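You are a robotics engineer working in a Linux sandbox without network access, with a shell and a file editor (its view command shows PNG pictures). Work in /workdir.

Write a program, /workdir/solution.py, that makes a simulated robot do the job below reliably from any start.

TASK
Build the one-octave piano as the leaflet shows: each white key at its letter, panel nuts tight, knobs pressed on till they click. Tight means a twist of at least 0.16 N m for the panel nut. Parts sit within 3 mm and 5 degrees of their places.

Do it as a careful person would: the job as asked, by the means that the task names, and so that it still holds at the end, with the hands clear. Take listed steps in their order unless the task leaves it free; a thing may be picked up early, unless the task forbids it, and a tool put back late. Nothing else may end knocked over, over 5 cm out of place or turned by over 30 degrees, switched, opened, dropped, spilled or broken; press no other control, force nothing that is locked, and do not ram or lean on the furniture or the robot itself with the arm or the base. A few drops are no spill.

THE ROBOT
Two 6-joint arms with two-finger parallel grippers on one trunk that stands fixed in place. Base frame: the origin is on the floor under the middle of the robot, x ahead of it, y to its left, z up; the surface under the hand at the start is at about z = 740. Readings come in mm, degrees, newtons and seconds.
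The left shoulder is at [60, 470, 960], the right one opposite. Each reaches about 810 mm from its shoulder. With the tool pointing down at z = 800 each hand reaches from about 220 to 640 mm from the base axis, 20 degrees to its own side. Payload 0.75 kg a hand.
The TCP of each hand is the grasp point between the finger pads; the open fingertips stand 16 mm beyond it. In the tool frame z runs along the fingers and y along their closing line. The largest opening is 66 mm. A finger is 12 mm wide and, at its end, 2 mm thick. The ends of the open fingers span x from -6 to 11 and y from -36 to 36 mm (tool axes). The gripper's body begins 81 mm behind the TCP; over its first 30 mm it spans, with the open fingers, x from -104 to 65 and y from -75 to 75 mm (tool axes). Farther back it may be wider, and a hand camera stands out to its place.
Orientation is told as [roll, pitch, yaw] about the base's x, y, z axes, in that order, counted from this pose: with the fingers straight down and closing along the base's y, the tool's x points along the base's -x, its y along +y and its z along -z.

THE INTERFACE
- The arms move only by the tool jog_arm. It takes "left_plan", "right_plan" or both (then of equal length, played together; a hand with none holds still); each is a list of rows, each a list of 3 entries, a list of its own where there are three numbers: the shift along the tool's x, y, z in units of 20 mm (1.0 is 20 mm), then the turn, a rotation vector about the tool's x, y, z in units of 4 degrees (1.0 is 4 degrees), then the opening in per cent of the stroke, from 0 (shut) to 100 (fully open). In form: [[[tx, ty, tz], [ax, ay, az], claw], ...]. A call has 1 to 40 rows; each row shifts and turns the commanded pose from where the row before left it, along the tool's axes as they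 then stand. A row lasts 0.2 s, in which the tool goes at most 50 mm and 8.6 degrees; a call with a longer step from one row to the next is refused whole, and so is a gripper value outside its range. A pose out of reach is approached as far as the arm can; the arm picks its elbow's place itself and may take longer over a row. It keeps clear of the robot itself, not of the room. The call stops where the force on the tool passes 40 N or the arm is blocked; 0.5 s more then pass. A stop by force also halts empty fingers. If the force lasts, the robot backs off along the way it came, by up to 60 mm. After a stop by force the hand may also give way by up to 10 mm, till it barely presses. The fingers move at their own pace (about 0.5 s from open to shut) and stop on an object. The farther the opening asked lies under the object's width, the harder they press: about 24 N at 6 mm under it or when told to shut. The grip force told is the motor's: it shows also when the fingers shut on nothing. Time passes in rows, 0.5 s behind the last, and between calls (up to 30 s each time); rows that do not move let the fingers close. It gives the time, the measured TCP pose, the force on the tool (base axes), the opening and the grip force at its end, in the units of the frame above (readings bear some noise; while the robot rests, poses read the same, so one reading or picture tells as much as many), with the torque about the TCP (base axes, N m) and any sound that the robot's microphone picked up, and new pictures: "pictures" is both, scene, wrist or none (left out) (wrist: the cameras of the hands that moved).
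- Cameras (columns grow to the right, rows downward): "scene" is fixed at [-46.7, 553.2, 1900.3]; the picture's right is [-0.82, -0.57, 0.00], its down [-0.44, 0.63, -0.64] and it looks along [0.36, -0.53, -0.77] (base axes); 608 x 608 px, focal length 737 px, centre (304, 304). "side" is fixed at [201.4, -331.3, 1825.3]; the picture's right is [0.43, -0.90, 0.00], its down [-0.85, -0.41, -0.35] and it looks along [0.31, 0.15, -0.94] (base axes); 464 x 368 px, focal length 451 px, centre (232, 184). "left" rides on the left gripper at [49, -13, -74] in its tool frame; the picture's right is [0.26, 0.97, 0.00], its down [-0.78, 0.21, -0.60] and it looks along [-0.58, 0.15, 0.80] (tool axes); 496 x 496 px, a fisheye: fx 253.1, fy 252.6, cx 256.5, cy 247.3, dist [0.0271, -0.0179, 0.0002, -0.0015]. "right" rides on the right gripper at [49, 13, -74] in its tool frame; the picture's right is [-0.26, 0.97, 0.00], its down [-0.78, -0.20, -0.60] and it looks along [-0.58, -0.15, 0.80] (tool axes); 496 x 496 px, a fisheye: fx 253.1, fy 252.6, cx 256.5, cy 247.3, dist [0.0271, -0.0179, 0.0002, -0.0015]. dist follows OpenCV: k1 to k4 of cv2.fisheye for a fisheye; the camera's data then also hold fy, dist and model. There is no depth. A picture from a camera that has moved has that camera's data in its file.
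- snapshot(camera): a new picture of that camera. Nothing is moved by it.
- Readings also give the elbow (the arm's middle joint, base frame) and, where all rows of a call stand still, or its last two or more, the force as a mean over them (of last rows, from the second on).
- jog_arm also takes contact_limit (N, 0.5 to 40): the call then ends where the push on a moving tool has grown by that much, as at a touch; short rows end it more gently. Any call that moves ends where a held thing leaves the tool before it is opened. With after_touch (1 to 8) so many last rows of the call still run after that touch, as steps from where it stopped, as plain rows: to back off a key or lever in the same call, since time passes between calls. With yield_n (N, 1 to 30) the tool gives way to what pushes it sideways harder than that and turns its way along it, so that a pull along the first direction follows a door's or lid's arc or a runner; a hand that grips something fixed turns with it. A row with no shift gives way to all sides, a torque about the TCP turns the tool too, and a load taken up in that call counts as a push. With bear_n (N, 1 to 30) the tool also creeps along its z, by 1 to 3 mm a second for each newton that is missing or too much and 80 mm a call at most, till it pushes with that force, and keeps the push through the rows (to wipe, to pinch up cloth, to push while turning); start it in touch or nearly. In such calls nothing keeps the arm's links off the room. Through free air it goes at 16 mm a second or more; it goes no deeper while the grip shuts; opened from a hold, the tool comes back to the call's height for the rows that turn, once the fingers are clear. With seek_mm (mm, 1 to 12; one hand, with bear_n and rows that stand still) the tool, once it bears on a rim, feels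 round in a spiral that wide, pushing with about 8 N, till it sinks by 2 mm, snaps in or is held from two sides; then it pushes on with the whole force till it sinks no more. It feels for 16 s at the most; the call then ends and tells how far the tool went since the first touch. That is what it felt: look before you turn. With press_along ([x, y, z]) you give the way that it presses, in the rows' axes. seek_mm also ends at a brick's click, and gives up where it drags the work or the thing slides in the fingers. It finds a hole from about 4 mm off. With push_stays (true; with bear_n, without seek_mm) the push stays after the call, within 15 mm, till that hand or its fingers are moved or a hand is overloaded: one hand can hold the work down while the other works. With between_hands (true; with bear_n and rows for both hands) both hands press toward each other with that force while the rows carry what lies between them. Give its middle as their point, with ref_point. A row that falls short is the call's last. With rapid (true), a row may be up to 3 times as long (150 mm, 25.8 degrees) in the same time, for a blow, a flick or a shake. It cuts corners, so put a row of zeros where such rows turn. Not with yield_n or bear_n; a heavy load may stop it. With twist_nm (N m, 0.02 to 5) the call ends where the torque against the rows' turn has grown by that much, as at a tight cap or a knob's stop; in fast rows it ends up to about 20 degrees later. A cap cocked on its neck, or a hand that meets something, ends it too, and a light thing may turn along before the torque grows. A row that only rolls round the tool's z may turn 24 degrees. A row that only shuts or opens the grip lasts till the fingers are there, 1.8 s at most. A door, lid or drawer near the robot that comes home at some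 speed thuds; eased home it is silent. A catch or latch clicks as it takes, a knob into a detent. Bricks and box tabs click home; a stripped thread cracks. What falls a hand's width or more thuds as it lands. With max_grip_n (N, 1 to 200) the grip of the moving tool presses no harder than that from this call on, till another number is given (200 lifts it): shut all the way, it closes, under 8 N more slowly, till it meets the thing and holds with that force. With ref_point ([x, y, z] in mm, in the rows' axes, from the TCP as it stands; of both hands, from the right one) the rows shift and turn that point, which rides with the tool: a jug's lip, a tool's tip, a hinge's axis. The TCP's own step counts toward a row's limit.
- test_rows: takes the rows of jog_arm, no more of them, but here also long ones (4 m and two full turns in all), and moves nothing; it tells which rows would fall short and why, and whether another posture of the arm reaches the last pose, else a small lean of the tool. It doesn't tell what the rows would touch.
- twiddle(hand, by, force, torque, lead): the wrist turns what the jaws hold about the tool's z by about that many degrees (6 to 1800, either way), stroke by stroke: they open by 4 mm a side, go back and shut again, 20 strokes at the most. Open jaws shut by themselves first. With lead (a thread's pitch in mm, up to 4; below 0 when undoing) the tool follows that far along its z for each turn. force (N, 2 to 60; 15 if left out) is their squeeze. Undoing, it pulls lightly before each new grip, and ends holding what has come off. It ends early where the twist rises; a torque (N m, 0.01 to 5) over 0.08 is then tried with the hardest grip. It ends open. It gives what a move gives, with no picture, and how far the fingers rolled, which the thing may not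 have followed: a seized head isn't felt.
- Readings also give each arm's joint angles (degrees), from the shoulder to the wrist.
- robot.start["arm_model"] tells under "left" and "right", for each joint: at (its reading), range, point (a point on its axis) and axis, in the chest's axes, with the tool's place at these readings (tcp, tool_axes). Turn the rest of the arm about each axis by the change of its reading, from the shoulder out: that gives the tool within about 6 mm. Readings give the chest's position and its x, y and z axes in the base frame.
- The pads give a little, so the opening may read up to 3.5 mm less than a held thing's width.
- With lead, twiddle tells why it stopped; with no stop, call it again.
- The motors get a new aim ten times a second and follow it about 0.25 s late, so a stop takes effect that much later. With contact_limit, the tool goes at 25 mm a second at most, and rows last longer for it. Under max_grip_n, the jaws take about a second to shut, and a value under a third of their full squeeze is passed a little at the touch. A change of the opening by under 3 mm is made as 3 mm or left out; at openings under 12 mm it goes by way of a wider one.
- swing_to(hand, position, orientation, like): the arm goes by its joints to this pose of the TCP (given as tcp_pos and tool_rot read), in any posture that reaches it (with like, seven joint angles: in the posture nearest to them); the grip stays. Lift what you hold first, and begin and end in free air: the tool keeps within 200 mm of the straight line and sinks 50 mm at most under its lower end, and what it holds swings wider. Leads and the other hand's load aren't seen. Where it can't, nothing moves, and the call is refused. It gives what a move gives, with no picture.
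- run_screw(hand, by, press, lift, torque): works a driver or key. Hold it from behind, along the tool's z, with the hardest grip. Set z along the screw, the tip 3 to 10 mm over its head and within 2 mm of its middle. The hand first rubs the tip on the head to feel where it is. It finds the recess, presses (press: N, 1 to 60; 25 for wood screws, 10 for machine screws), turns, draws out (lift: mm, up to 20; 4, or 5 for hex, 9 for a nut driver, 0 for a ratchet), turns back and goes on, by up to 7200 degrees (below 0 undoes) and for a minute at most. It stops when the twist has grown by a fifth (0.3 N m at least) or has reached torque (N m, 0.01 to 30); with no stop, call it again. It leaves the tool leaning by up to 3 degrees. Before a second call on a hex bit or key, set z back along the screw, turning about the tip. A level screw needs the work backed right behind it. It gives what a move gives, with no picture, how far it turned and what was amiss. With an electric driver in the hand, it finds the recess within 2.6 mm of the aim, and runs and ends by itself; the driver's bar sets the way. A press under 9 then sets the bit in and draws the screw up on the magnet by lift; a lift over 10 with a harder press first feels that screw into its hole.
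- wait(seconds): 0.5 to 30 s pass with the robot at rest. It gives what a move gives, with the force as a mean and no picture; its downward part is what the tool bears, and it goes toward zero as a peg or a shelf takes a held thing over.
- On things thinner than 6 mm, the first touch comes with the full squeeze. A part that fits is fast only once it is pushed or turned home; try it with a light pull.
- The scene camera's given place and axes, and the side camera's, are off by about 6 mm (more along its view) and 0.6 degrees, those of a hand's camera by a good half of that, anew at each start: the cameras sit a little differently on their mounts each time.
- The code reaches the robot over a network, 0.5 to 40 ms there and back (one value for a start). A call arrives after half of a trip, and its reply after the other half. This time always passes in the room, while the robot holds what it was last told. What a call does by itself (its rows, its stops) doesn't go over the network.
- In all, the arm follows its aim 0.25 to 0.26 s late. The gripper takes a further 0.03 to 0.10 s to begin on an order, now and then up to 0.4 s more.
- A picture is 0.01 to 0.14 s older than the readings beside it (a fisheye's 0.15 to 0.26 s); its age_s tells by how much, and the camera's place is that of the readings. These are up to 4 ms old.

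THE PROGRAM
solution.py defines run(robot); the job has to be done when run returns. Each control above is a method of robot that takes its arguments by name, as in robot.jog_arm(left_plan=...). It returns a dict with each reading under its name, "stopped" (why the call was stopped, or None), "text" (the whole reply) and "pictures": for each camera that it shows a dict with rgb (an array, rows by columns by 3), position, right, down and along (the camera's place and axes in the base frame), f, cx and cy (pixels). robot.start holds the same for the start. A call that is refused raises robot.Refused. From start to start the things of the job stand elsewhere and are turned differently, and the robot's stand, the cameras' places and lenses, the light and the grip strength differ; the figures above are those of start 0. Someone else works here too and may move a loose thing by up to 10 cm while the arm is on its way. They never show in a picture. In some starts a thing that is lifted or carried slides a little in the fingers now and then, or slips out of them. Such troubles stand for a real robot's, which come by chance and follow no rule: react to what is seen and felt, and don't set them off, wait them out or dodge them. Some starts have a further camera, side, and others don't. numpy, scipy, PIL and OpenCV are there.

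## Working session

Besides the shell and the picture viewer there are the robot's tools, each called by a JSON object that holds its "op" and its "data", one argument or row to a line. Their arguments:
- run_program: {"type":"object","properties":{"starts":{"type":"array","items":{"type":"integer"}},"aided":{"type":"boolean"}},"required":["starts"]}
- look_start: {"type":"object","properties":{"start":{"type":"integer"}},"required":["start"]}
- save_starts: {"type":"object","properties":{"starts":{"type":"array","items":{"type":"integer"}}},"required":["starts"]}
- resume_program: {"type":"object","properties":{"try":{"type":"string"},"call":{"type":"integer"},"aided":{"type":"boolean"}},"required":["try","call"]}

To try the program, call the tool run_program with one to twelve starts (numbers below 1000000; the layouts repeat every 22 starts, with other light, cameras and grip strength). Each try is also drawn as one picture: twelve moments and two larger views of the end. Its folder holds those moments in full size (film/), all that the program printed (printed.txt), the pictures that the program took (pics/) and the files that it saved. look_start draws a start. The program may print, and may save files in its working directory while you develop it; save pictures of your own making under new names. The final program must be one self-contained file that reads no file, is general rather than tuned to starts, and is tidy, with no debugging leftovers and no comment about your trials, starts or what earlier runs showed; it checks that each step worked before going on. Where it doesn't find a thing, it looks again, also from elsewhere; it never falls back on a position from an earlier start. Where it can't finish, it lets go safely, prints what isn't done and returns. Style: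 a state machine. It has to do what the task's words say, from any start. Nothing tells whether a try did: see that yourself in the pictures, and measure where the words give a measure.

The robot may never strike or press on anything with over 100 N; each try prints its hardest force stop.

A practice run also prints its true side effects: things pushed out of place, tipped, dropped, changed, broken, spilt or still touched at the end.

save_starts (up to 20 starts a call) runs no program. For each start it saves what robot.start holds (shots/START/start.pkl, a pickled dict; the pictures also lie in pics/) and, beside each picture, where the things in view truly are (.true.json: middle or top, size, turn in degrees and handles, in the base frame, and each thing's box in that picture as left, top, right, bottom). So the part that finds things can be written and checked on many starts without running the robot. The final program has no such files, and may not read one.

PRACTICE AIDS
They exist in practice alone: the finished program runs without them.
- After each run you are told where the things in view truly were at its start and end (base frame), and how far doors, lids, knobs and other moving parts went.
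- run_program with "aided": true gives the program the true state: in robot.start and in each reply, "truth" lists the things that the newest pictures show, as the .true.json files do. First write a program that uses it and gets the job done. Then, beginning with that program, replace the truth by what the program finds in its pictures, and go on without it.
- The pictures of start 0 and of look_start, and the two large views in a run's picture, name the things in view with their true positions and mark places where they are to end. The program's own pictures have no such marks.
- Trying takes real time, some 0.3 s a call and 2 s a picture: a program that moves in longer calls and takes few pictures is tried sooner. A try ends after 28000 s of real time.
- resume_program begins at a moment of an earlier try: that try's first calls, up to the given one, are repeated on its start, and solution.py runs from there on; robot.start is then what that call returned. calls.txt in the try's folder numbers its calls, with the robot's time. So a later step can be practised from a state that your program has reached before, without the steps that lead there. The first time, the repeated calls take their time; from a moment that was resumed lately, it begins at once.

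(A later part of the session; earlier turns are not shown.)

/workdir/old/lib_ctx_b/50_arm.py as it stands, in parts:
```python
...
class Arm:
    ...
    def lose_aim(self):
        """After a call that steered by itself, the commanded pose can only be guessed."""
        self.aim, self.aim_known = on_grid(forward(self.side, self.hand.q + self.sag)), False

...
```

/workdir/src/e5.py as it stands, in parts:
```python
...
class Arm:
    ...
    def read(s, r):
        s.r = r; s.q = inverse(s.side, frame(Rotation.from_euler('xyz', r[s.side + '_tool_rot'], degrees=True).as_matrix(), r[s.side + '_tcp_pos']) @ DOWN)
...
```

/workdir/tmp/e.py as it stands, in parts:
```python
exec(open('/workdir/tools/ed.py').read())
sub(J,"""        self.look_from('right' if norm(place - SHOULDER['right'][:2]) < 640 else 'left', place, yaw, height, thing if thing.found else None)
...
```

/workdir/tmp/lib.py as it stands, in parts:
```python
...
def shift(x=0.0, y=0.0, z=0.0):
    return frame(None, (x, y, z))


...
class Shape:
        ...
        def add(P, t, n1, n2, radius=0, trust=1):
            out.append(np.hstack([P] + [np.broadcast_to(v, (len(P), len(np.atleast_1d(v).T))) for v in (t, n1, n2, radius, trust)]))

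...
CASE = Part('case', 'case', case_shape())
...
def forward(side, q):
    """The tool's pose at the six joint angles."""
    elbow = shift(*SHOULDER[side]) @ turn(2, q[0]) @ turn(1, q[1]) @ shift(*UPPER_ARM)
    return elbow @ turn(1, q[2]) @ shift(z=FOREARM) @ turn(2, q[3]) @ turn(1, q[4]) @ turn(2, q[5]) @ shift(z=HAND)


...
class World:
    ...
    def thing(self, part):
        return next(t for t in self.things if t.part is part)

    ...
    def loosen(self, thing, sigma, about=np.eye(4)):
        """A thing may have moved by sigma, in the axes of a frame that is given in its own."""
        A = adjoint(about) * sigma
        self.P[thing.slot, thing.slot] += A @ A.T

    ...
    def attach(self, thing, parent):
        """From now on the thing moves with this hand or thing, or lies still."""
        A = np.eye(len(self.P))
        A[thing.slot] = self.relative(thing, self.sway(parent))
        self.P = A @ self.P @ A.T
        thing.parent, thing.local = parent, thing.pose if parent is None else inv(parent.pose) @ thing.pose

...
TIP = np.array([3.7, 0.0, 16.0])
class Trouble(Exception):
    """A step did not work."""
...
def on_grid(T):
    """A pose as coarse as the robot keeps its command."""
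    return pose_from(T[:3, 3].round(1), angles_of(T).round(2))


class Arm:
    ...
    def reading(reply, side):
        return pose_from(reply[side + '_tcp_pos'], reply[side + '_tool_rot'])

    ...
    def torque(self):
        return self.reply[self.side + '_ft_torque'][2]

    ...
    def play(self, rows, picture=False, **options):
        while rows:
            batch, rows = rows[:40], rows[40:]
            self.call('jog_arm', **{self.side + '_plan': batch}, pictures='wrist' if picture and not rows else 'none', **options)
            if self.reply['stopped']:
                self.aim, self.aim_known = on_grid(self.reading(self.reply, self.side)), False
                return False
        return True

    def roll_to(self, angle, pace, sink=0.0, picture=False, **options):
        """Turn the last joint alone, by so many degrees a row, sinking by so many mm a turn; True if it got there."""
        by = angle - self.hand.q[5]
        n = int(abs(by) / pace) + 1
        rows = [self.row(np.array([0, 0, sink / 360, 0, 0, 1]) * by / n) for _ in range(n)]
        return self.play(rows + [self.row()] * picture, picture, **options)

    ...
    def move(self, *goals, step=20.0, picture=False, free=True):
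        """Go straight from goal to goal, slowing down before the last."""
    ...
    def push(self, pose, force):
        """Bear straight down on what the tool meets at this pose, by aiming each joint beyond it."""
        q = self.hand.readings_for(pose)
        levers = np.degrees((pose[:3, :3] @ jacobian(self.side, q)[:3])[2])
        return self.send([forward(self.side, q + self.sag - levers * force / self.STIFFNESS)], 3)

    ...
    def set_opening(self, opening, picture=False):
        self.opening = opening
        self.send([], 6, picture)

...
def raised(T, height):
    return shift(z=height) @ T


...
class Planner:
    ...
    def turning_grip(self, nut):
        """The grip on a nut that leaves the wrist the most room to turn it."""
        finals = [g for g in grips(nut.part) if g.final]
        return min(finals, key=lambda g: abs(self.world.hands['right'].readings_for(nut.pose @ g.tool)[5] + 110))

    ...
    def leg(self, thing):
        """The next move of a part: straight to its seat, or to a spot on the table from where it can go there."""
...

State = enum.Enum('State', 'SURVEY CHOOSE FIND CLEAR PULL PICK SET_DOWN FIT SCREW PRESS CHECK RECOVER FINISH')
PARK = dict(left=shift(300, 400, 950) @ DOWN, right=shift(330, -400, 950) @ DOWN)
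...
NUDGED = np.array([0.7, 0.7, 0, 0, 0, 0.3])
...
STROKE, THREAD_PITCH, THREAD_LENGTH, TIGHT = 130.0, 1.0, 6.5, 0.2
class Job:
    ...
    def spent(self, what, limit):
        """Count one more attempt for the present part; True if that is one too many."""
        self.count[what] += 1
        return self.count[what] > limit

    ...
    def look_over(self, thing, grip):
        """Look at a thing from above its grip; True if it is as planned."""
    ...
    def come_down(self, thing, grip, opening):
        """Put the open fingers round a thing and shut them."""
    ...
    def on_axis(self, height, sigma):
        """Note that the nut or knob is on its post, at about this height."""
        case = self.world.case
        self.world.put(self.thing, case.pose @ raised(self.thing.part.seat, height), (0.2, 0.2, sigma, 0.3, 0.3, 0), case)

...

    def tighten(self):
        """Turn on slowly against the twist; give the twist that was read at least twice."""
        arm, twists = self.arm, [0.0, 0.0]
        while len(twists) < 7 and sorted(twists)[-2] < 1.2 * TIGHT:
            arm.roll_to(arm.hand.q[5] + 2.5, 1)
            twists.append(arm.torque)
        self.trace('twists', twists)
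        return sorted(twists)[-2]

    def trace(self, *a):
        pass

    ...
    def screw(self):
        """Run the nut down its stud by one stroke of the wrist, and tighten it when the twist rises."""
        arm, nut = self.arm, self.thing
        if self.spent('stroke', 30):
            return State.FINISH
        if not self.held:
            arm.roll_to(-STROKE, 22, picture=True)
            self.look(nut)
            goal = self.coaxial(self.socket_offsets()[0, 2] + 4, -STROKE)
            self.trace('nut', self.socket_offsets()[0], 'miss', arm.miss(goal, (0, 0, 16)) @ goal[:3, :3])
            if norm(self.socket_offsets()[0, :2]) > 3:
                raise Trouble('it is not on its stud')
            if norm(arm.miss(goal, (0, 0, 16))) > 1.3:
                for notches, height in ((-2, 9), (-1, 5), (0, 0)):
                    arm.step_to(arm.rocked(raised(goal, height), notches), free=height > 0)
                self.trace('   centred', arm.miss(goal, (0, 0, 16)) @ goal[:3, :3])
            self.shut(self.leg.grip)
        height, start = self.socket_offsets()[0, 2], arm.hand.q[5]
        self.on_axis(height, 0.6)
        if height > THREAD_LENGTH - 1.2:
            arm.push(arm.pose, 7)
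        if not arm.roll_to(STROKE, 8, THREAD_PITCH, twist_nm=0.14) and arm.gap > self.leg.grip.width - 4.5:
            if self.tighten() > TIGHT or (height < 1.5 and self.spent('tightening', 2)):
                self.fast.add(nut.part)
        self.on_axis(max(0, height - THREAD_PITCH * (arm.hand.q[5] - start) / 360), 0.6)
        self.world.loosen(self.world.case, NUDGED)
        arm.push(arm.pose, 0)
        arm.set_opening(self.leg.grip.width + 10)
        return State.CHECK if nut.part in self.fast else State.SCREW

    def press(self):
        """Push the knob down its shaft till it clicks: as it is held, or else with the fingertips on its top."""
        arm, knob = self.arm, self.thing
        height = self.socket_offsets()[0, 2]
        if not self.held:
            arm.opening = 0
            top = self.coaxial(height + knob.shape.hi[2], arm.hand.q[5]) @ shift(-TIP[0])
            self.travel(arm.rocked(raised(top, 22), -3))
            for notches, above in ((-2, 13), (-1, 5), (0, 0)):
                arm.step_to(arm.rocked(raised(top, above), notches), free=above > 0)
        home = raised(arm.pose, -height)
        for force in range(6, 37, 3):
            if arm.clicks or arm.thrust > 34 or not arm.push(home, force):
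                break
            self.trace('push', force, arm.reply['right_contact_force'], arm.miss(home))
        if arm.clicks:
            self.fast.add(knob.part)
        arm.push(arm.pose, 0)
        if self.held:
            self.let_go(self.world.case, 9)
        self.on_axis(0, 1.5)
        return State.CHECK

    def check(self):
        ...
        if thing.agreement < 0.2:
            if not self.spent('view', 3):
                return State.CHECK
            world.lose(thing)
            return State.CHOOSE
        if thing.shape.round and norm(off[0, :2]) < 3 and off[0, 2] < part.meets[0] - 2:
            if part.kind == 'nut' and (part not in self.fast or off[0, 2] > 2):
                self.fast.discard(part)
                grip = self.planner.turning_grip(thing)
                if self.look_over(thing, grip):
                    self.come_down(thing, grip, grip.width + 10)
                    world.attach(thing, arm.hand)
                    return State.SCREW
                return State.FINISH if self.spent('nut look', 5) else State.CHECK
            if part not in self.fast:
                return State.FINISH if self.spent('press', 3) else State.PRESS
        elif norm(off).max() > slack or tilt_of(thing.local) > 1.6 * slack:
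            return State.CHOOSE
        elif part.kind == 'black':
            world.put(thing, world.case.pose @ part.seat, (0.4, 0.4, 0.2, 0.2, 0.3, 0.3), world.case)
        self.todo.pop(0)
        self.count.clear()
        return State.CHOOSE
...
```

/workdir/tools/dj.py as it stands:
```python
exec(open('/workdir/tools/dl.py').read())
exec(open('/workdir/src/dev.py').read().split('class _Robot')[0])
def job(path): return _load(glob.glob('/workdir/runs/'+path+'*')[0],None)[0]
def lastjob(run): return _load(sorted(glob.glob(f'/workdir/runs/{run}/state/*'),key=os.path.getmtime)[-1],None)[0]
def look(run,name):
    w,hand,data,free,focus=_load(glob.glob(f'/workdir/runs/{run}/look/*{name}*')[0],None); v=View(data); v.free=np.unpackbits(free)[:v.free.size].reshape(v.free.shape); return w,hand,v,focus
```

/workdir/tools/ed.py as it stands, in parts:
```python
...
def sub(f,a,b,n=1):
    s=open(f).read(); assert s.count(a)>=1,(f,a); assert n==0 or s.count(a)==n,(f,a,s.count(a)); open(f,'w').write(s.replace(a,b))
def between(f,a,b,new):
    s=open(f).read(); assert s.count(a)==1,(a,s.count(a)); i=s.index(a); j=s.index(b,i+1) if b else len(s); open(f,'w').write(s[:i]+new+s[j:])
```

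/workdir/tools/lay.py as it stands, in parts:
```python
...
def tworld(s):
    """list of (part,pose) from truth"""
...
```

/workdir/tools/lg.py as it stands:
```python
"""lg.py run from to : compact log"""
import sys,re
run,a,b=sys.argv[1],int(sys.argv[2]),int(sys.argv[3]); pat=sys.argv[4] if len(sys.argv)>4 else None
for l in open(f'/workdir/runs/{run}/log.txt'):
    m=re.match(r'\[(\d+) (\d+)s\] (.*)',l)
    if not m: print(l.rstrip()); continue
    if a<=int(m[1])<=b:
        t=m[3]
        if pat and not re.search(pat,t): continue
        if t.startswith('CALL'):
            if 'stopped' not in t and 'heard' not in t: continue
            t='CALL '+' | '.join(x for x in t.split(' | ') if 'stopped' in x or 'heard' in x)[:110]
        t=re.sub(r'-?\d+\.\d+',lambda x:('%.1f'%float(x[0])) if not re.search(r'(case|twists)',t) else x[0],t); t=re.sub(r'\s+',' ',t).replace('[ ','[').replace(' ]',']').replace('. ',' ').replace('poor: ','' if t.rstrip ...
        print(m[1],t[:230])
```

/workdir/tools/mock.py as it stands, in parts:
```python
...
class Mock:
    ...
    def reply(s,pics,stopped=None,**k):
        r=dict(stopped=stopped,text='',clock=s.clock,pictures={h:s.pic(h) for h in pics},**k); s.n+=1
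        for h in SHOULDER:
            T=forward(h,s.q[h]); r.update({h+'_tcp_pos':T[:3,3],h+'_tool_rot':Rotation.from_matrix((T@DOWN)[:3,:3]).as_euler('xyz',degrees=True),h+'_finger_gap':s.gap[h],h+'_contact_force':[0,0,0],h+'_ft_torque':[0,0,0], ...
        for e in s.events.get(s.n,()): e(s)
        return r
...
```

```bash
cd /workdir; grep -v '^left_\|^chest\|^right_elbow' runs/031_start39/log.txt | cut -c1-700 | head -60
```

```text
[691 0s] SCREW left nut 
[692 1476s] look 0692_147 r 0.3s jump 0.3 case 0.64/1085 left nut 0.54/75 poor: top panel 0.15/70
[692 1476s]    nut [-0.04  0.04  1.49] miss [-0.7  -0.78 -0.83]
[695 1480s]       centred [ 0.7  -0.68 -0.42]
[696 1482s] Xpre q [  25.18   27.73   99.8     0.98   51.55 -130.43] tip [-0.9 -1.   5.6] F [-4.6, -2.5, 3.8] [0.11, -0.06, 0.01] proj 0.010 20.9 26.9 []
[697 1507s] CALL twiddle {'hand': 'right', 'by': 400, 'torque': 0.25, 'lead': 1} right_mean force: [-2.47, -1.01, -0.14] | right_ft_torque: [0.07, -0.11, -0.02] | right_finger_gap: 33.7 | right_grip_force: 0.0 | fingers rolled: 285.0 | strokes: 4 | stopped: it turns too hard, or the strokes slip, at about 0.23 N m
[697 1507s] clock: 1507.3
right_tcp_pos: [447.6, -282.8, 814.2]
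right_tool_rot: [0.7, -0.1, 37.7]
right_contact_force: [-1.5, -1.2, -0.1]
right_mean force: [-2.47, -1.01, -0.14]
right_ft_torque: [0.07, -0.11, -0.02]
right_finger_gap: 33.7
right_grip_force: 0.0
right_joint angles: [25.4, 27.9, 0.0, 99.8, 0.9, 52.4, -12.8]
fingers rolled: 285.0
strokes: 4
stopped: it turns too hard, or the strokes slip, at about 0.23 N m
[697 1507s] Xpost q [ 25.45  27.91  99.73   0.89  52.41 -12.79] tip [-0.4  2.8  4.6] F [-1.5, -1.2, -0.1] [0.07, -0.11, -0.02] proj -0.018 33.7 0.0 []
[698 1515s] CALL twiddle {'hand': 'right', 'by': 60, 'torque': 0.3, 'lead': 1} right_mean force: [1.08, 0.96, -0.08] | right_ft_torque: [-0.06, 0.16, 0.03] | right_finger_gap: 33.7 | right_grip_force: 0.0 | fingers rolled: 60.0 | strokes: 1
[698 1515s] clock: 1515.0
right_tcp_pos: [445.9, -280.6, 813.5]
right_tool_rot: [0.5, 0.6, -22.0]
right_contact_force: [2.5, 0.3, 0.5]
right_mean force: [1.08, 0.96, -0.08]
right_ft_torque: [-0.06, 0.16, 0.03]
right_finger_gap: 33.7
right_grip_force: 0.0
right_joint angles: [25.8, 27.9, 0.0, 99.9, 1.0, 52.2, 47.1]
fingers rolled: 60.0
strokes: 1
[698 1515s] Xpost q [25.78 27.9  99.92  0.99 52.21 47.18] tip [1.9 4.5 3.8] F [2.5, 0.3, 0.5] [-0.06, 0.16, 0.03] proj 0.028 33.7 0.0 []
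[698 1515s] Traceback (most recent call last):
  File "solution.py", line 2138, in run
    job.step()
    ~~~~~~~~^^
  File "solution.py", line 1625, in step
    self.state = getattr(self, self.state.name.lower())()
                 ~~~~~~~~~~~~~~~~~~~~~~~~~~~~~~~~~~~~~~^^
  File "solution.py", line 1944, in screw
    if not arm.roll_to(STROKE, 8, THREAD_PITCH, twist_nm=0.14) and arm.gap > self.leg.grip.width - 4.5:
           ~~~~~~~~~~~^^^^^^^^^^^^^^^^^^^^^^^^^^^^^^^^^^^^^^^^
  File "solution.py", line 2156, in _r
    raise SystemError
SystemError

[698 1515s] end; real 42 s, cpu 1 s
```

```bash
cd /workdir; python - <<'E'
exec(open('/workdir/tools/ed.py').read())
sub(J,"PULL PICK SET_DOWN FIT SCREW PRESS","PULL PICK SET_DOWN FIT SCREW TIGHTEN PRESS")
between(J,"    def tighten(self):","    def trace(",'''    def take_nut(self, offset=np.eye(4)):
        """Shut the fingers on a nut that is on its stud."""
        nut, grip = self.thing, self.planner.turning_grip(self.thing)
        grip = grip._replace(tool=grip.tool @ offset)
        if not self.look_over(nut, grip):
            raise Trouble('it is not on its stud')
        self.come_down(nut, grip, grip.width + 10)

''')
sub(J,'''"""Run the nut down its stud by one stroke of the wrist, and tighten it when the twist rises."""''','''"""Run the nut down its stud by one stroke of the wrist, or till the twist rises."""''')
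between(J,"        if not arm.roll_to(STROKE, 8, THREAD_PITCH","    def press(self):",'''        runs = arm.roll_to(STROKE, 8, THREAD_PITCH, twist_nm=0.14)
        self.on_axis(max(0, height - THREAD_PITCH * (arm.hand.q[5] - start) / 360), 0.6)
        self.world.loosen(self.world.case, NUDGED)
        arm.push(arm.pose, 0)
        arm.set_opening(self.leg.grip.width + 10)
        return State.SCREW if runs else State.TIGHTEN

    def tighten(self):
        """Take the snug nut deep in the middle of the pads and turn it on in small steps, till the twist has twice read enough."""
        arm, twists = self.arm, [0.0, 0.0]
        if self.spent('tightening', 6):
            return State.FINISH
        arm.move(raised(arm.pose, 14), step=7, free=False)
        self.take_nut(shift(-TIP[0], 0, 1.2))
        while len(twists) < 10 and sorted(twists)[-2] < 1.2 * TIGHT:
            arm.roll_to(arm.hand.q[5] + 2.5, 1)
            twists.append(arm.torque)
        self.trace('twists', np.array(twists), arm.gap, arm.reply['right_grip_force'])
        if sorted(twists)[-2] > TIGHT:
            self.fast.add(self.thing.part)
        arm.set_opening(self.leg.grip.width + 10)
        self.world.loosen(self.world.case, NUDGED)
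        return State.CHECK

''')
sub(J,'''                grip = self.planner.turning_grip(thing)
                if self.look_over(thing, grip):
                    self.come_down(thing, grip, grip.width + 10)
                    world.attach(thing, arm.hand)
                    return State.SCREW
                return State.FINISH if self.spent('nut look', 5) else State.CHECK
''','''                self.take_nut()
                world.attach(thing, arm.hand)
                return State.SCREW
''')
sub(A,"""        return self.reply[self.side + '_ft_torque'][2]""","""        return -self.reading(self.reply, self.side)[:3, 2] @ self.reply[self.side + '_ft_torque']""")
sub(A,"self.aim, self.aim_known = on_grid(self.reading(self.reply, self.side)), False","self.aim, self.aim_known = on_grid(forward(self.side, self.hand.q + self.sag)), False")
E
cat tools/ed.py; python tools/lg.py 029_start29 615 700 | cut -c1-230
```

```text
W='/workdir/lib/40_world.py'; A='/workdir/lib/50_arm.py'; P='/workdir/lib/60_plan.py'; J='/workdir/lib/70_job.py'; V='/workdir/lib/20_vision.py'; K='/workdir/lib/15_kit.py'; H='/workdir/lib/00_head.py'; S='/workdir/lib/10_shapes.py'; D='/workdir/src/dev.py'
def sub(f,a,b,n=1):
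    s=open(f).read(); assert s.count(a)>=1,(f,a); assert n==0 or s.count(a)==n,(f,a,s.count(a)); open(f,'w').write(s.replace(a,b))
def between(f,a,b,new):
    s=open(f).read(); assert s.count(a)==1,(a,s.count(a)); i=s.index(a); j=s.index(b,i+1) if b else len(s); open(f,'w').write(s[:i]+new+s[j:])
616 look 0616_137 r 0.3s jump 1.4 case 0.62/757 right nut 0.78/56 
620  down [-0.3 -1.6 -0.0]
624  down [0.1 -1.2 -0.7]
626 FIT right nut 
627 CALL stopped in row 5 (right hand): the held thing left the tool; the commanded pose is now the measured one
627  TROUBLE the right arm was stopped (stopped in row 5 (right hand): the held thing left the tool; the commanded pose is now the measured one)
627 RECOVER right nut 
629 look 0629_138 r 0.4s jump 0.9 case 0.63/138 +right nut poor:yellow knob 0.00/36
629 PICK right nut right tip [-1.9 3.2 4.] lean -0 head 120 span 23 open 35 
632 look 0632_139 r 0.2s jump 0.8 case 0.00/0 right nut 0.64/62 -yellow knob 
636  down [-0.1 -0.0 0.6]
638 FIT right nut 
639 look 0639_140 r 0.4s jump 0.5 case 0.66/647 right nut 0.46/38 
639  in hand [0.8 0.0 -0.2 0 0.1 -0.0] to seat [-0.9 -0.6 24.5 -2.6 -3.3 134.8]
640  h 23.0 [-0.1 -1.5 -3.4] [-8.2 -2.4 1.2] 21.2
641  h 18.0 [-1.6 -0.2 -0.8] [-6.3 -2.9 0.1] 21.2
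641 look 0641_141 r 0.3s jump 0.1 case 0.66/633 right nut 0.57/38 
641  in hand [0.7 0.1 -0.2 0.0 0.1 -0.0] to seat [-1.7 -0.1 17.2 -0.9 -1.3 135.0]
642  h 13.0 [-0.1 -0.9 -0.6] [-6.5 -0.6 0.4] 21.2
643  h 9.0 [-0.1 -0.9 1.6] [-12 -2 2.7] 21.2
644  h 7.5 [-0.5 -1.7 -0.5] [1.8 0.2 1.5] 21.2
645  h 6.0 [0.2 -1.5 -0.7] [-1.8 -1.7 1.] 21.2
645 look 0645_142 r 0.3s jump 0.1 case 0.64/635 right nut 0.61/40 
645  in hand [0.6 0.1 0.0 0.0 0.7 -0.0] to seat [-0.1 -1.3 5.2 -0.4 1.0 135.1]
645  sockets [-0.1 -1.3 5.2]
645 SCREW right nut 
648 SCREW right nut 
649 look 0649_143 r 0.6s jump 0.2 case 0.66/639 right nut 0.71/64 
649  nut [-0.5 -0.2 -3.2] miss [-0.4 -1.1 -7.5]
652  centred [0.2 -0.3 -0.5]
656 SCREW right nut 
657 look 0657_144 r 0.6s jump 0.2 case 0.65/620 right nut 0.67/61 
657  nut [-0.2 -0.6 -3.0] miss [0.2 1.1 0.0]
661 SCREW right nut 
662 look 0662_145 r 0.4s jump 0.6 case 0.63/612 right nut 0.53/66 
662  nut [0.0 0.0 -1.0] miss [-1.6 -0.5 0.6]
665  centred [0.3 0.2 -0.5]
669 SCREW right nut 
670 look 0670_146 r 0.6s jump 0.2 case 0.64/625 right nut 0.68/65 
670  nut [-0.5 0.1 -3.] miss [-0.9 -0.3 -1.6]
673  centred [-0.1 -0.1 -0.3]
677 SCREW right nut 
678 look 0678_147 r 0.7s jump 0.1 case 0.64/608 right nut 0.70/62 
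678  nut [-0.6 0.2 -3.0] miss [-0.0 -1.4 -1.5]
681  centred [-0.6 -0.5 -0.0]
685 SCREW right nut 
686 look 0686_148 r 0.6s jump 0.1 case 0.65/621 right nut 0.67/61 
686  nut [-0.6 0.1 -3.3] miss [-0.4 1.0 -0.2]
690 SCREW right nut 
691 look 0691_149 r 0.6s jump 0.4 case 0.64/616 right nut 0.70/67 
691  nut [-0.2 -0.2 -2.6] miss [0.2 -0.3 -1.3]
694  centred [-0.0 -0.3 0.2]
698 SCREW right nut 
699 look 0699_150 r 0.6s jump 0.2 case 0.65/624 right nut 0.67/62 
699  nut [-0.4 0.1 -2.9] miss [0.1 0.3 -1.1]
```

```bash
cd /workdir; cat tools/v.py | head -40; M=p S=1 python tools/v.py 029_start29 0616_ 0629_ 0632_ 0649_ ; python -c "
import cv2; print(cv2.imread('/workdir/tmp/a.png').shape)"
```

```text
exec(open('/workdir/tools/dj.py').read())
# v.py run name[:x0,y0,x1,y1] ...   (plain and overlay)
run=sys.argv[1]; ims=[]; mode=os.environ.get('M','po'); S=float(os.environ.get('S',1))
for a in sys.argv[2:]:
    n,_,b=a.partition(':'); w,hand,v,f=look(run,n); box=eval(b) if b else None
    if 'o' in mode: w.look(hand,v,f)
    if 'p' in mode: ims.append(draw(v,[],S,box,mask=False))
    if 'o' in mode: ims.append(draw(v,w.others(hand),S,box))
montage(ims,'/workdir/tmp/a.png',max(1,int(1500//ims[0].shape[1])))
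(992, 1488, 3)
```

View /workdir/tmp/a.png

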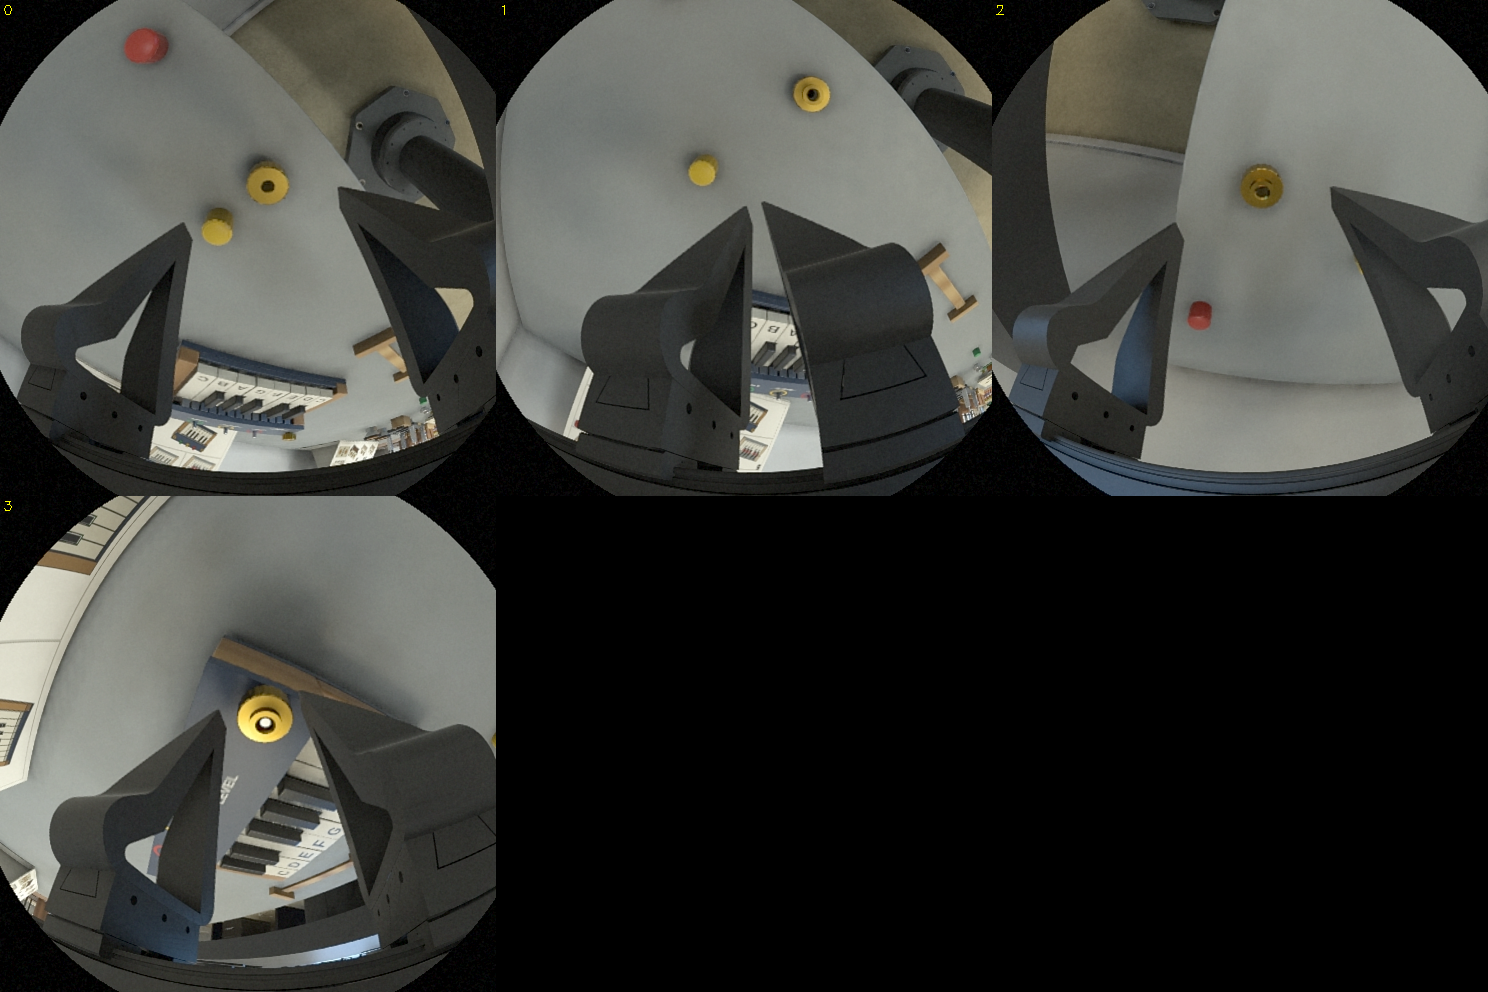

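```bash
cd /workdir; for f in runs/*/log.txt; do awk -v f=$f '/^\[[0-9]+ [0-9]+s\] (FIT|SET_DOWN|PULL|PICK|SCREW|PRESS)/{last=$0} /CALL.*held thing left/{print f, last, "|", $1, $0 ~ /heard/ ? "heard" : "", gensub(/.*(stopped in row [0-9]+).*/,"\\1",1)}' $f 2>/dev/null || true; done | cut -c1-200; grep -l "held thing left" runs/*/log.txt; grep -c "slid in the fingers" runs/0[2-3]*/log.txt | grep -v ':0'; ls runs | tr '\n' ' '
```

```text
runs/023_start7/log.txt [81 194s] SCREW right nut  | [83  stopped in row 7
runs/025_start0/log.txt [768 1454s] SCREW left nut  | [774  stopped in row 11
runs/025_start0/log.txt [776 1469s] SCREW left nut  | [782  stopped in row 6
runs/025_start0/log.txt [802 1505s] SCREW left nut  | [808  stopped in row 10
runs/025_start0/log.txt [826 1547s] SCREW left nut  | [832  stopped in row 13
runs/025_start3/log.txt [202 414s] FIT key F  | [203  stopped in row 7
runs/026_start3/log.txt [134 309s] FIT key D  | [135  stopped in row 7
runs/027_start3/log.txt [396 813s] FIT black key 1  | [397  stopped in row 11
runs/029_start22/log.txt [112 270s] FIT key D  | [113  stopped in row 4
runs/029_start22/log.txt [124 290s] FIT key D  | [125  stopped in row 7
runs/029_start22/log.txt [273 552s] SET_DOWN key A  | [274  stopped in row 5
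runs/029_start27/log.txt [217 480s] PICK key G right tip [-1.69 16.    3.  ] lean -0 head -90 span 13 open 25  | [224  stopped in row 4
runs/029_start29/log.txt [626 1239s] FIT right nut  | [627  stopped in row 5
runs/029_start39/log.txt [729 1537s] SCREW left nut  | [735  stopped in row 6
runs/029_start39/log.txt [737 1550s] SCREW left nut  | [743  stopped in row 3
runs/029_start39/log.txt [745 1561s] SCREW left nut  | [751  stopped in row 3
runs/029_start39/log.txt [753 1572s] SCREW left nut  | [759  stopped in row 3
runs/029_start39/log.txt [761 1583s] SCREW left nut  | [767  stopped in row 3
runs/029_start39/log.txt [769 1594s] SCREW left nut  | [775  stopped in row 3
runs/029_start39/log.txt [777 1605s] SCREW left nut  | [783  stopped in row 4
runs/029_start39/log.txt [785 1616s] SCREW left nut  | [791  stopped in row 3
runs/029_start39/log.txt [793 1628s] SCREW left nut  | [799  stopped in row 3
runs/029_start39/log.txt [801 1638s] SCREW left nut  | [807  stopped in row 3
runs/029_start39/log.txt [809 1650s] SCREW left nut  | [815  stopped in row 4
runs/029_start39/log.txt [817 1661s] SCREW left nut  | [823  stopped in row 4
runs/029_start39/log.txt [825 1673s] SCREW left nut  | [831  stopped in row 4
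runs/029_start39/log.txt [833 1684s] SCREW left nut  | [839  stopped in row 5
runs/029_start39/log.txt [841 1696s] SCREW left nut  | [847  stopped in row 4
runs/029_start39/log.txt [849 1708s] SCREW left nut  | [855  stopped in row 5
runs/029_start39/log.txt [857 1720s] SCREW left nut  | [863  stopped in row 4
runs/029_start39/log.txt [865 1731s] SCREW left nut  | [871  stopped in row 3
runs/029_start39/log.txt [873 1743s] SCREW left nut  | [879  stopped in row 3
runs/023_start7/log.txt
runs/025_start0/log.txt
runs/025_start3/log.txt
runs/026_start3/log.txt
runs/027_start3/log.txt
runs/029_start22/log.txt
runs/029_start27/log.txt
runs/029_start29/log.txt
runs/029_start39/log.txt
runs/026_start0/log.txt:1
runs/026_start15/log.txt:2
runs/026_start2/log.txt:1
runs/026_start3/log.txt:1
runs/026_start7/log.txt:1
003_start0 004_start0 004_start1 005_start2 005_start4 005_start9 006_start2 006_start4 007_start4 008_start4 009_start1 009_start12 009_start17 009_start2 009_start4 009_start7 010_start0 010_start4 011_start4 012_start0 012_start4 013_start4 014_start4 015_start4 016_start4 017_start2 017_start4 018_start1 018_start17 018_start7 019_start7 020_start7 021_start7 022_start7 023_start7 024_start7 025_start0 025_start1 025_start2 025_start3 025_start4 025_start5 025_start6 025_start7 026_start0 026_start10 026_start12 026_start15 026_start17 026_start18 026_start2 026_start3 026_start4 026_start6 026_start7 026_start9 027_start11 027_start12 027_start13 027_start14 027_start15 027_start16 027_start18 027_start19 027_start20 027_start21 027_start3 027_start8 028_start0 028_start1 028_start2 029_start22 029_start23 029_start24 029_start26 029_start27 029_start28 029_start29 029_start31 029_start32 029_start34 029_start37 029_start39 030_start39 031_start39 
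```

```bash
cd /workdir; python tools/lg.py 029_start28 40 62 | cut -c1-200; echo ...;  python tools/lg.py 029_start28 215 250 | cut -c1-200
```

```text
42 look 0042_020 r 0.5s jump 0.5 case 0.68/383 case 0.68/383 poor:key A 0.21/70
46  down [-1.2 0.1 0.3]
52 look 0052_021 r 0.9s jump 1.2 case 0.76/628 case 0.76/628 -key A 
52 PICK contact board right tip [15 8.9 4.3] lean -15 head 180 span 12 open 24 
53 look 0053_022 r 0.6s jump 0.7 case 0.74/190 contact board 0.76/272 
57  down [0.8 0.5 -0.7]
59 FIT contact board 
60 look 0060_023 r 0.6s jump 0.3 case 0.74/549 contact board 0.78/147 
60  in hand [-0.8 -0.0 -0.3 -0.0 0.1 0.3] to seat [-0.1 -3.2 21.9 2.5 -0.6 -0.2]
61  h 19.4 [-0.8 -0.2 -0.9 -0.8 -0.3 -0.6] [-8.4 -5.1 1.2] 11.9
62  h 14.4 [0.9 -0.3 -0.4 0.9 -0.6 -0.4] [-8.3 -4.8 1.1] 11.9
62 look 0062_024 r 0.6s jump 0.2 case 0.73/548 contact board 0.79/148 
62  in hand [-1.0 -0.0 -0.5 -0.1 0.0 0.3] to seat [0.9 -0.4 14.4 1.5 -0.4 -0.1]
...
215  h 8.6 [0.6 -0.4 -1.5 0.6 -0.4 -1.5] [4.7 1.9 0.7] 11.9
215 look 0215_057 r 0.7s jump 0.2 case 0.77/776 key F 0.90/98 
215  in hand [-0.2 -0.0 -0.7 0.1 0.2 0.2] to seat [1.1 -0.5 7.3 0.0 0.0 0.3]
215  sockets [0.7 -0.5 7.3 1.0 -0.5 7.3]
216  h 7.2 [0.1 -0.2 0.1 0.3 -0.2 0.1] [-7.7 -4.6 -0.4] 11.9
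217  h 5.8 [-0.3 -0.8 -1.2 -0.3 -0.8 -0.9] [0.7 0.7 0.6] 11.9
218  h 4.3 [0.9 -0.5 -2.3 0.9 -0.5 -2.3] [9.4 5.7 -2.8] 11.9
219  h 2.9 [0.6 -0.4 -0.9 0.5 -0.4 -0.8] [-6.6 -3.5 0.4] 11.9
220  h 1.4 [-0.2 0.3 -0.3 -0.1 0.3 -0.3] [-5.3 -2.2 0.7] 11.9
221  h 0.0 [-0.1 0.2 0.3 0.1 0.2 0.2] [2 1.1 7.2] 11.9
221 look 0221_058 r 0.7s jump 0.1 case 0.77/768 key F 0.92/83 
221  in hand [-0.2 -0.1 -0.7 0.1 0.3 0.2] to seat [-0.0 0.1 0.2 0.1 0.0 0.2]
221  sockets [-0.2 0.1 0.4 -0.0 0.1 0.3]
223 CHECK key F 
225 look 0225_059 r 0.8s jump 0.2 case 0.76/1242 key F 0.92/112 
225  seated [-0.0 0.0 0.1 0.1 -0.1 -0.0] 0.9/112
225 PICK key G right tip [-1.7 16 3.4] lean -5 head -90 span 13 open 25 
226 look 0226_060 r 1.0s jump 0.5 case 0.65/141 key G 0.00/0 -key G 
226 FIND key G 
229 look 0229_061 r 0.9s jump 0.3 case 0.69/179 +key G 
229 PICK key G right tip [-1.7 16 3.] lean -0 head -90 span 13 open 25 
230 look 0230_062 r 0.8s jump 0.7 case 0.69/59 key G 0.86/138 
234  down [-1.4 -0.2 0.4]
238  down [-1.4 0.0 -0.3]
240 FIT key G 
241 look 0241_063 r 0.8s jump 0.3 case 0.79/945 key G 0.62/100 
241  in hand [1.2 0.0 -0.2 -0 -0.4 0.1] to seat [-0.2 -2.9 28.9 2.4 -2.2 0.8]
242  h 25.6 [-0.1 0.1 0.9 -0.1 0.1 0.8] [-0.7 -0.8 0.7] 11.3
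243  h 20.6 [0.4 -2.5 -2.5 0.3 -2.5 -2.1] [-3.8 -3.2 0.3] 11.3
243 look 0243_064 r 0.7s jump 0.4 case 0.79/929 key G 0.62/99 
243  in hand [1.1 0.0 -0.4 -0.0 -0.6 0.1] to seat [1.4 -2.2 18.3 0.8 -0.2 0.8]
244  h 15.6 [-0.1 -0.8 -1.2 -0.1 -0.8 -1.3] [-6.5 -3.8 0.2] 11.3
245  h 11.6 [0.1 -0.1 -0.2 0.1 -0.1 -0.2] [-5.6 -3.5 1.7] 11.3
246  h 10.1 [0.6 0.2 1.1 0.8 0.2 1.2] [1.2 1.5 0.5] 11.3
247  h 8.6 [0.4 -0.5 -1.1 0.7 -0.5 -1.0] [0.8 0.8 0.2] 11.3
247 look 0247_065 r 0.7s jump 0.2 case 0.80/849 key G 0.66/100 
247  in hand [1.1 0.0 -0.5 -0.0 -0.7 0.2] to seat [1.0 -0.6 7.6 -0.0 -0.1 0.6]
247  sockets [0.4 -0.6 7.5 0.9 -0.6 7.6]
248  h 7.2 [0.2 0.4 -1.3 0.4 0.4 -1.1] [-8 -4 0.7] 11.3
249  h 5.8 [-0.2 0.6 -0.6 -0.1 0.6 -0.5] [6 3.3 -1.8] 11.3
250  h 4.3 [0.1 -0.4 -0.5 0.1 -0.4 -0.3] [6.5 3.6 -2.3] 11.3
```

```bash
cd /workdir; python tools/lg.py 029_start28 1 900 'key A|key G|FIND|TROUB|=>|FINISH' | grep -v ' h \|in hand' | cut -c1-200 | head -60; M=o S=1 python tools/v.py 029_start28 0042_ 0052_ 0226_ 0229_ 0230_ 0241_
```

```text
11 look 0011_001 r 4.2s jump 4.0 case 0.73/529 +case +contact board +key C +key D +key B +key G +wide key C +black key 1 +yellow knob 
12 look 0012_002 r 1.9s jump 1.2 case 0.76/495 +key E key D=>key G key G=>key F poor:key F 0.25/58
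13 look 0013_003 r 2.1s jump 1.0 case 0.72/371 +key D +black key 2 +top panel +left nut key E=>key A poor:key F 0.34/51
16 look 0016_006 r 1.8s jump 0.8 case 0.82/189 +black key 3 +black key 4 +right nut key G=>key A key F=>key G key A=>key F 
18 look 0018_008 r 1.3s jump 0.7 case 0.00/0 +red knob key A=>key G key G=>wide key C wide key C=>key E poor:left nut 0.21/38
28 look 0028_011 l 1.9s jump 3.0 case 0.68/525 +key E +black key 5 +green knob wide key C=>key A key E=>wide key C 
42 look 0042_020 r 0.5s jump 0.5 case 0.68/383 case 0.68/383 poor:key A 0.21/70
52 look 0052_021 r 0.9s jump 1.2 case 0.76/628 case 0.76/628 -key A 
225 PICK key G right tip [-1.7 16 3.4] lean -5 head -90 span 13 open 25 
226 look 0226_060 r 1.0s jump 0.5 case 0.65/141 key G 0.00/0 -key G 
226 FIND key G 
229 look 0229_061 r 0.9s jump 0.3 case 0.69/179 +key G 
229 PICK key G right tip [-1.7 16 3.] lean -0 head -90 span 13 open 25 
230 look 0230_062 r 0.8s jump 0.7 case 0.69/59 key G 0.86/138 
240 FIT key G 
241 look 0241_063 r 0.8s jump 0.3 case 0.79/945 key G 0.62/100 
243 look 0243_064 r 0.7s jump 0.4 case 0.79/929 key G 0.62/99 
247 look 0247_065 r 0.7s jump 0.2 case 0.80/849 key G 0.66/100 
253 look 0253_066 r 0.8s jump 0.3 case 0.79/819 key G 0.77/101 
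255 CHECK key G 
257 look 0257_067 r 0.8s jump 0.2 case 0.80/1301 key G 0.88/145 
257 FIND key A 
262  TROUBLE the left hand did not get where it was sent
262 RECOVER key A 
264 FIND key A 
269  TROUBLE the left hand did not get where it was sent
269 RECOVER key A 
271 FIND key A 
276  TROUBLE the left hand did not get where it was sent
276 RECOVER key A 
278 FIND key A 
283  TROUBLE the left hand did not get where it was sent
283 RECOVER key A 
285 FIND key A 
290  TROUBLE the left hand did not get where it was sent
290 RECOVER key A 
292 FIND key A 
297  TROUBLE the left hand did not get where it was sent
297 RECOVER key A 
299 FIND key A 
304  TROUBLE the left hand did not get where it was sent
304 RECOVER key A 
306 FIND key A 
311  TROUBLE the left hand did not get where it was sent
311 RECOVER key A 
313 FIND key A 
318  TROUBLE the left hand did not get where it was sent
318 RECOVER key A 
318 FINISH key A 
```

View /workdir/tmp/a.png

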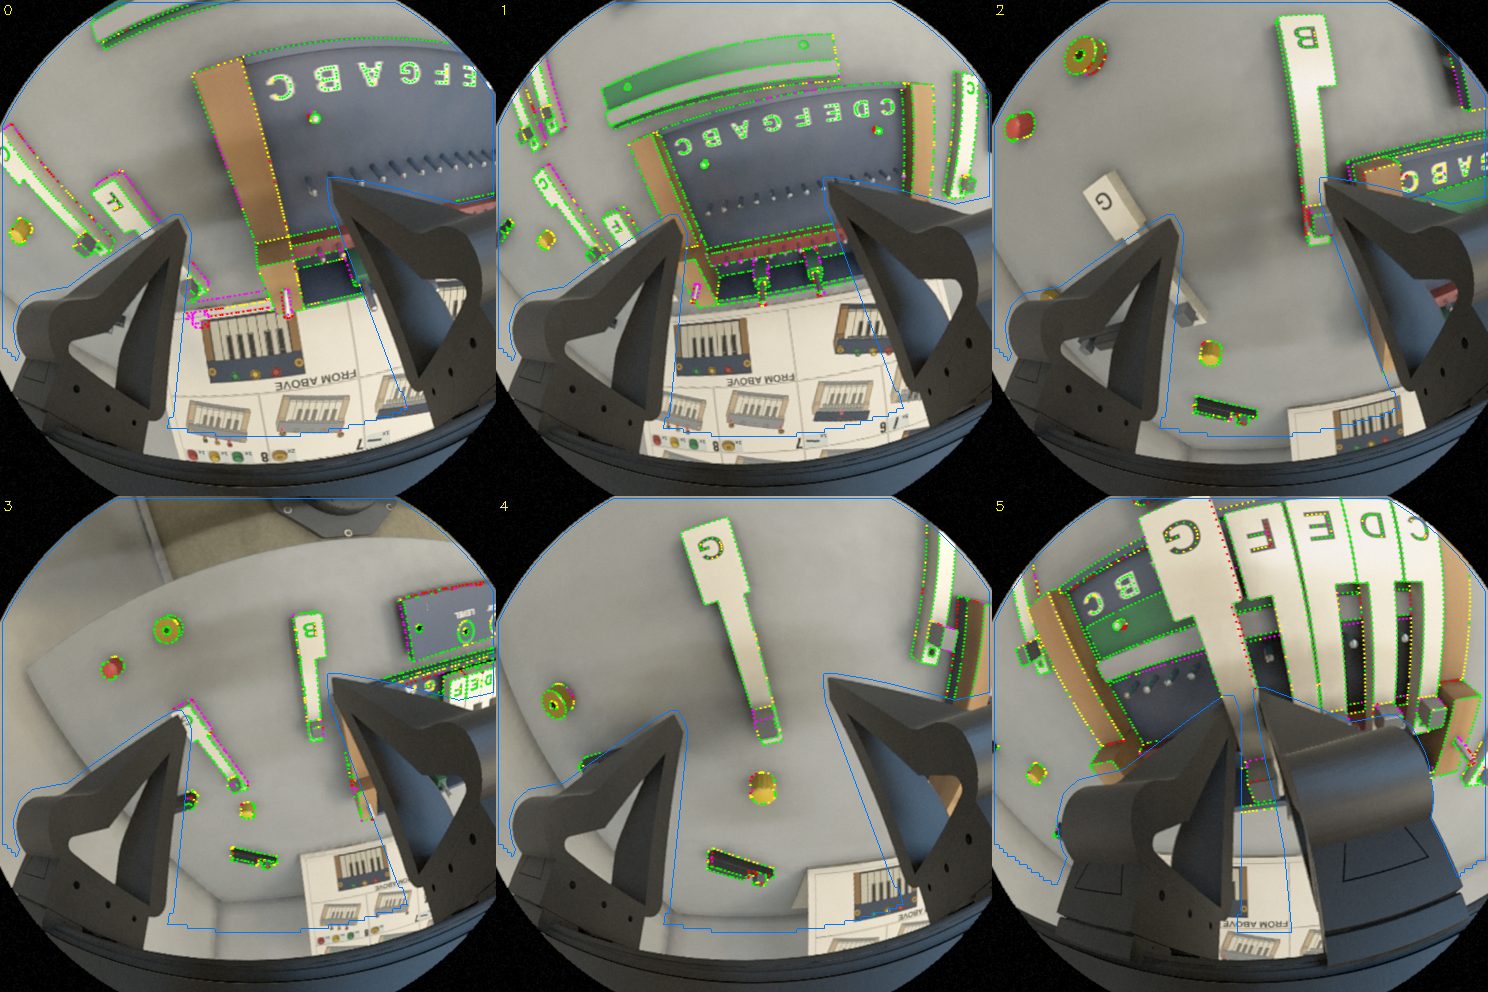

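```bash
cd /workdir; cat tools/p1.py | head -70; cat tools/dj.py; python - <<'E'
import json,glob,numpy as np
for s in range(22):
    fs=glob.glob(f'/workdir/shots/{s}/pics/*scene*.true.json')
    if not fs: print(s,'none'); continue
    t=json.load(open(fs[0]))
    t=t if isinstance(t,list) else t.get('things',t)
    if s==0: print(t[:2])
    c=[x for x in t if 'case' in x['name']][0]; m=np.array(c.get('middle'))
    o=[(np.array(x['middle'])-m)[:2] for x in t if 'middle' in x and x is not c and 'piano' in x['name']]
    o=np.array(o); k=np.abs(o[:,1])<270
    print(s,m[:2],o[k][o[k][:,0].argmax()])
E
```

```text
exec(open('/workdir/tools/lay.py').read().split("if __name__")[0])
WALLS={1:-686,2:-642,4:-644,7:-696,12:-634,17:-642}
def make(s,rng):
    w=World({sd:inverse(sd,shift(300,SHOULDER[sd][1]*.9,1000)@DOWN) for sd in SHOULDER})
    for part,T in tworld(s): w.put(w.thing(part),T,[.1]*6)
    ymin=min(t.pose[1,3] for t in w.things if t.found)
    w.fixtures[WALL]=on_table(500,WALLS.get(s,min(-620,ymin-65)),0); w.note_fixtures()
    P=Planner(w)
    for p in LEAFLET:
        while not w.thing(p).found:
            x,y=rng.uniform(350,570),(rng.uniform(-540,-340) if p.kind!='green' else rng.uniform(150,280))
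            T=on_table(x,y,-90)
            if P.clearance(apply(T,skin(p.shape))[None],(),40.)[0]>28: w.put(w.thing(p),T,[.1]*6)
    return w
def lean(g): return round(math.degrees(math.asin(np.clip(g.held[2,0],-1,1))))*-1
def sim(s):
    rng=np.random.default_rng(s); w=make(s,rng); j=Job.__new__(Job); j.world=w; P=j.planner=Planner(w); j.todo=list(LEAFLET); j.count=Counter(); j.look_at=lambda *a:None
    out=[]; t0=time.process_time(); st=State.CHOOSE
    while j.todo:
        if st in (State.CHOOSE,State.CLEAR):
            if st is State.CLEAR: out.append('CLEAR')
            st=getattr(j,st.name.lower())()
        elif st is State.PULL:
            n=min(len(j.tug.poses),TUG_STEPS); T=j.tug.poses[n-1]; w.case.local=T@twist(np.r_[rng.normal(size=2)*3,0,0,0,rng.normal()*2]); out.append('pull%d'%(6*n)); st=State.CHOOSE
        elif st is State.PICK:
            t,leg=j.thing,j.leg; name=t.part.name.replace('black key ','b').replace('wide key C','W').replace('key ','').replace('contact ','').replace('top ','').replace(' knob','').replace(' nut','N')
            if leg.spot is None:
                out.append('%s%s(%.0f)'%(name,':%d'%lean(leg.grip) if lean(leg.grip) else '',P.stretch(w.case.pose[None],[t.part])[0])); t.parent,t.local=w.case,t.part.seat; j.todo.pop(0); j.count.clear()
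            else: out.append(name+'>'+leg.side[0]+'s'*(leg.grip.span!=leg.grip.width)); t.local=leg.spot
            st=State.CHOOSE
        else: out.append('\n  ** %s %s'%(st.name,j.todo[0].name)); break
    print(s,'%.0fs'%(time.process_time()-t0),' '.join(out),flush=True)
if __name__=='__main__':
    for s in map(int,sys.argv[1:]): sim(s)
exec(open('/workdir/tools/dl.py').read())
exec(open('/workdir/src/dev.py').read().split('class _Robot')[0])
def job(path): return _load(glob.glob('/workdir/runs/'+path+'*')[0],None)[0]
def lastjob(run): return _load(sorted(glob.glob(f'/workdir/runs/{run}/state/*'),key=os.path.getmtime)[-1],None)[0]
def look(run,name):
    w,hand,data,free,focus=_load(glob.glob(f'/workdir/runs/{run}/look/*{name}*')[0],None); v=View(data); v.free=np.unpackbits(free)[:v.free.size].reshape(v.free.shape); return w,hand,v,focus
[{'name': 'piano case', 'centre': [590.0, -127.0, 773.0], 'size': [236.0, 164.0, 66.0], 'yaw': -92.0, 'tilt': 0, 'foot_top_z': [740.0, 806.0], 'box': [157, 248, 277, 374]}, {'name': 'contact board', 'centre': [455.0, -93.0, 745.0], 'size': [188.0, 39.0, 10.0], 'yaw': -88.0, 'tilt': 0, 'foot_top_z': [740.0, 750.0], 'box': [238, 354, 271, 399]}]Traceback (most recent call last):
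  File "<stdin>", line 10, in <module>
IndexError: too many indices for array: array is 1-dimensional, but 2 were indexed
```

```bash
cd /workdir; python - <<'E'
exec(open('/workdir/tools/lay.py').read().split("if __name__")[0])
for s in range(22):
    L=tworld(s); c=[T for p,T in L if p is CASE][0]
    o=np.array([(T[:2,3]-c[:2,3]) for p,T in L if p is not CASE]); k=np.abs(o[:,1])<270
    print(s,c[:2,3].round(),o[k][o[k][:,0].argmax()].round(), 'max x',(o[:,0].max()+c[0,3]).round())
E
```

```text
0 [ 590. -127.] [ 31. 218.] max x 707.0
1 [ 523. -177.] [110. 245.] max x 633.0
2 [ 572. -159.] [102. 236.] max x 743.0
3 [ 636. -152.] [-20. 191.] max x 744.0
4 [ 574. -155.] [ 56. 193.] max x 630.0
5 [ 618. -128.] [  55. -257.] max x 729.0
6 [ 628. -118.] [  18. -195.] max x 720.0
7 [ 591. -201.] [  15. -160.] max x 638.0
8 [ 539. -140.] [ 54. 238.] max x 616.0
9 [ 530. -150.] [ 156. -224.] max x 686.0
10 [ 620. -125.] [ 44. 252.] max x 664.0
11 [ 612. -119.] [  28. -165.] max x 661.0
12 [ 615. -140.] [  76. -250.] max x 732.0
13 [ 557. -152.] [  68. -217.] max x 662.0
14 [ 565. -138.] [  81. -244.] max x 652.0
15 [ 609. -145.] [  55. -263.] max x 668.0
16 [ 557. -187.] [ 45. 228.] max x 649.0
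17 [ 610. -117.] [ 23. 209.] max x 677.0
18 [ 593. -129.] [  30. -248.] max x 726.0
19 [ 600. -135.] [ 27. 212.] max x 750.0
20 [ 552. -115.] [  92. -185.] max x 644.0
21 [ 558. -128.] [147. 246.] max x 705.0
```

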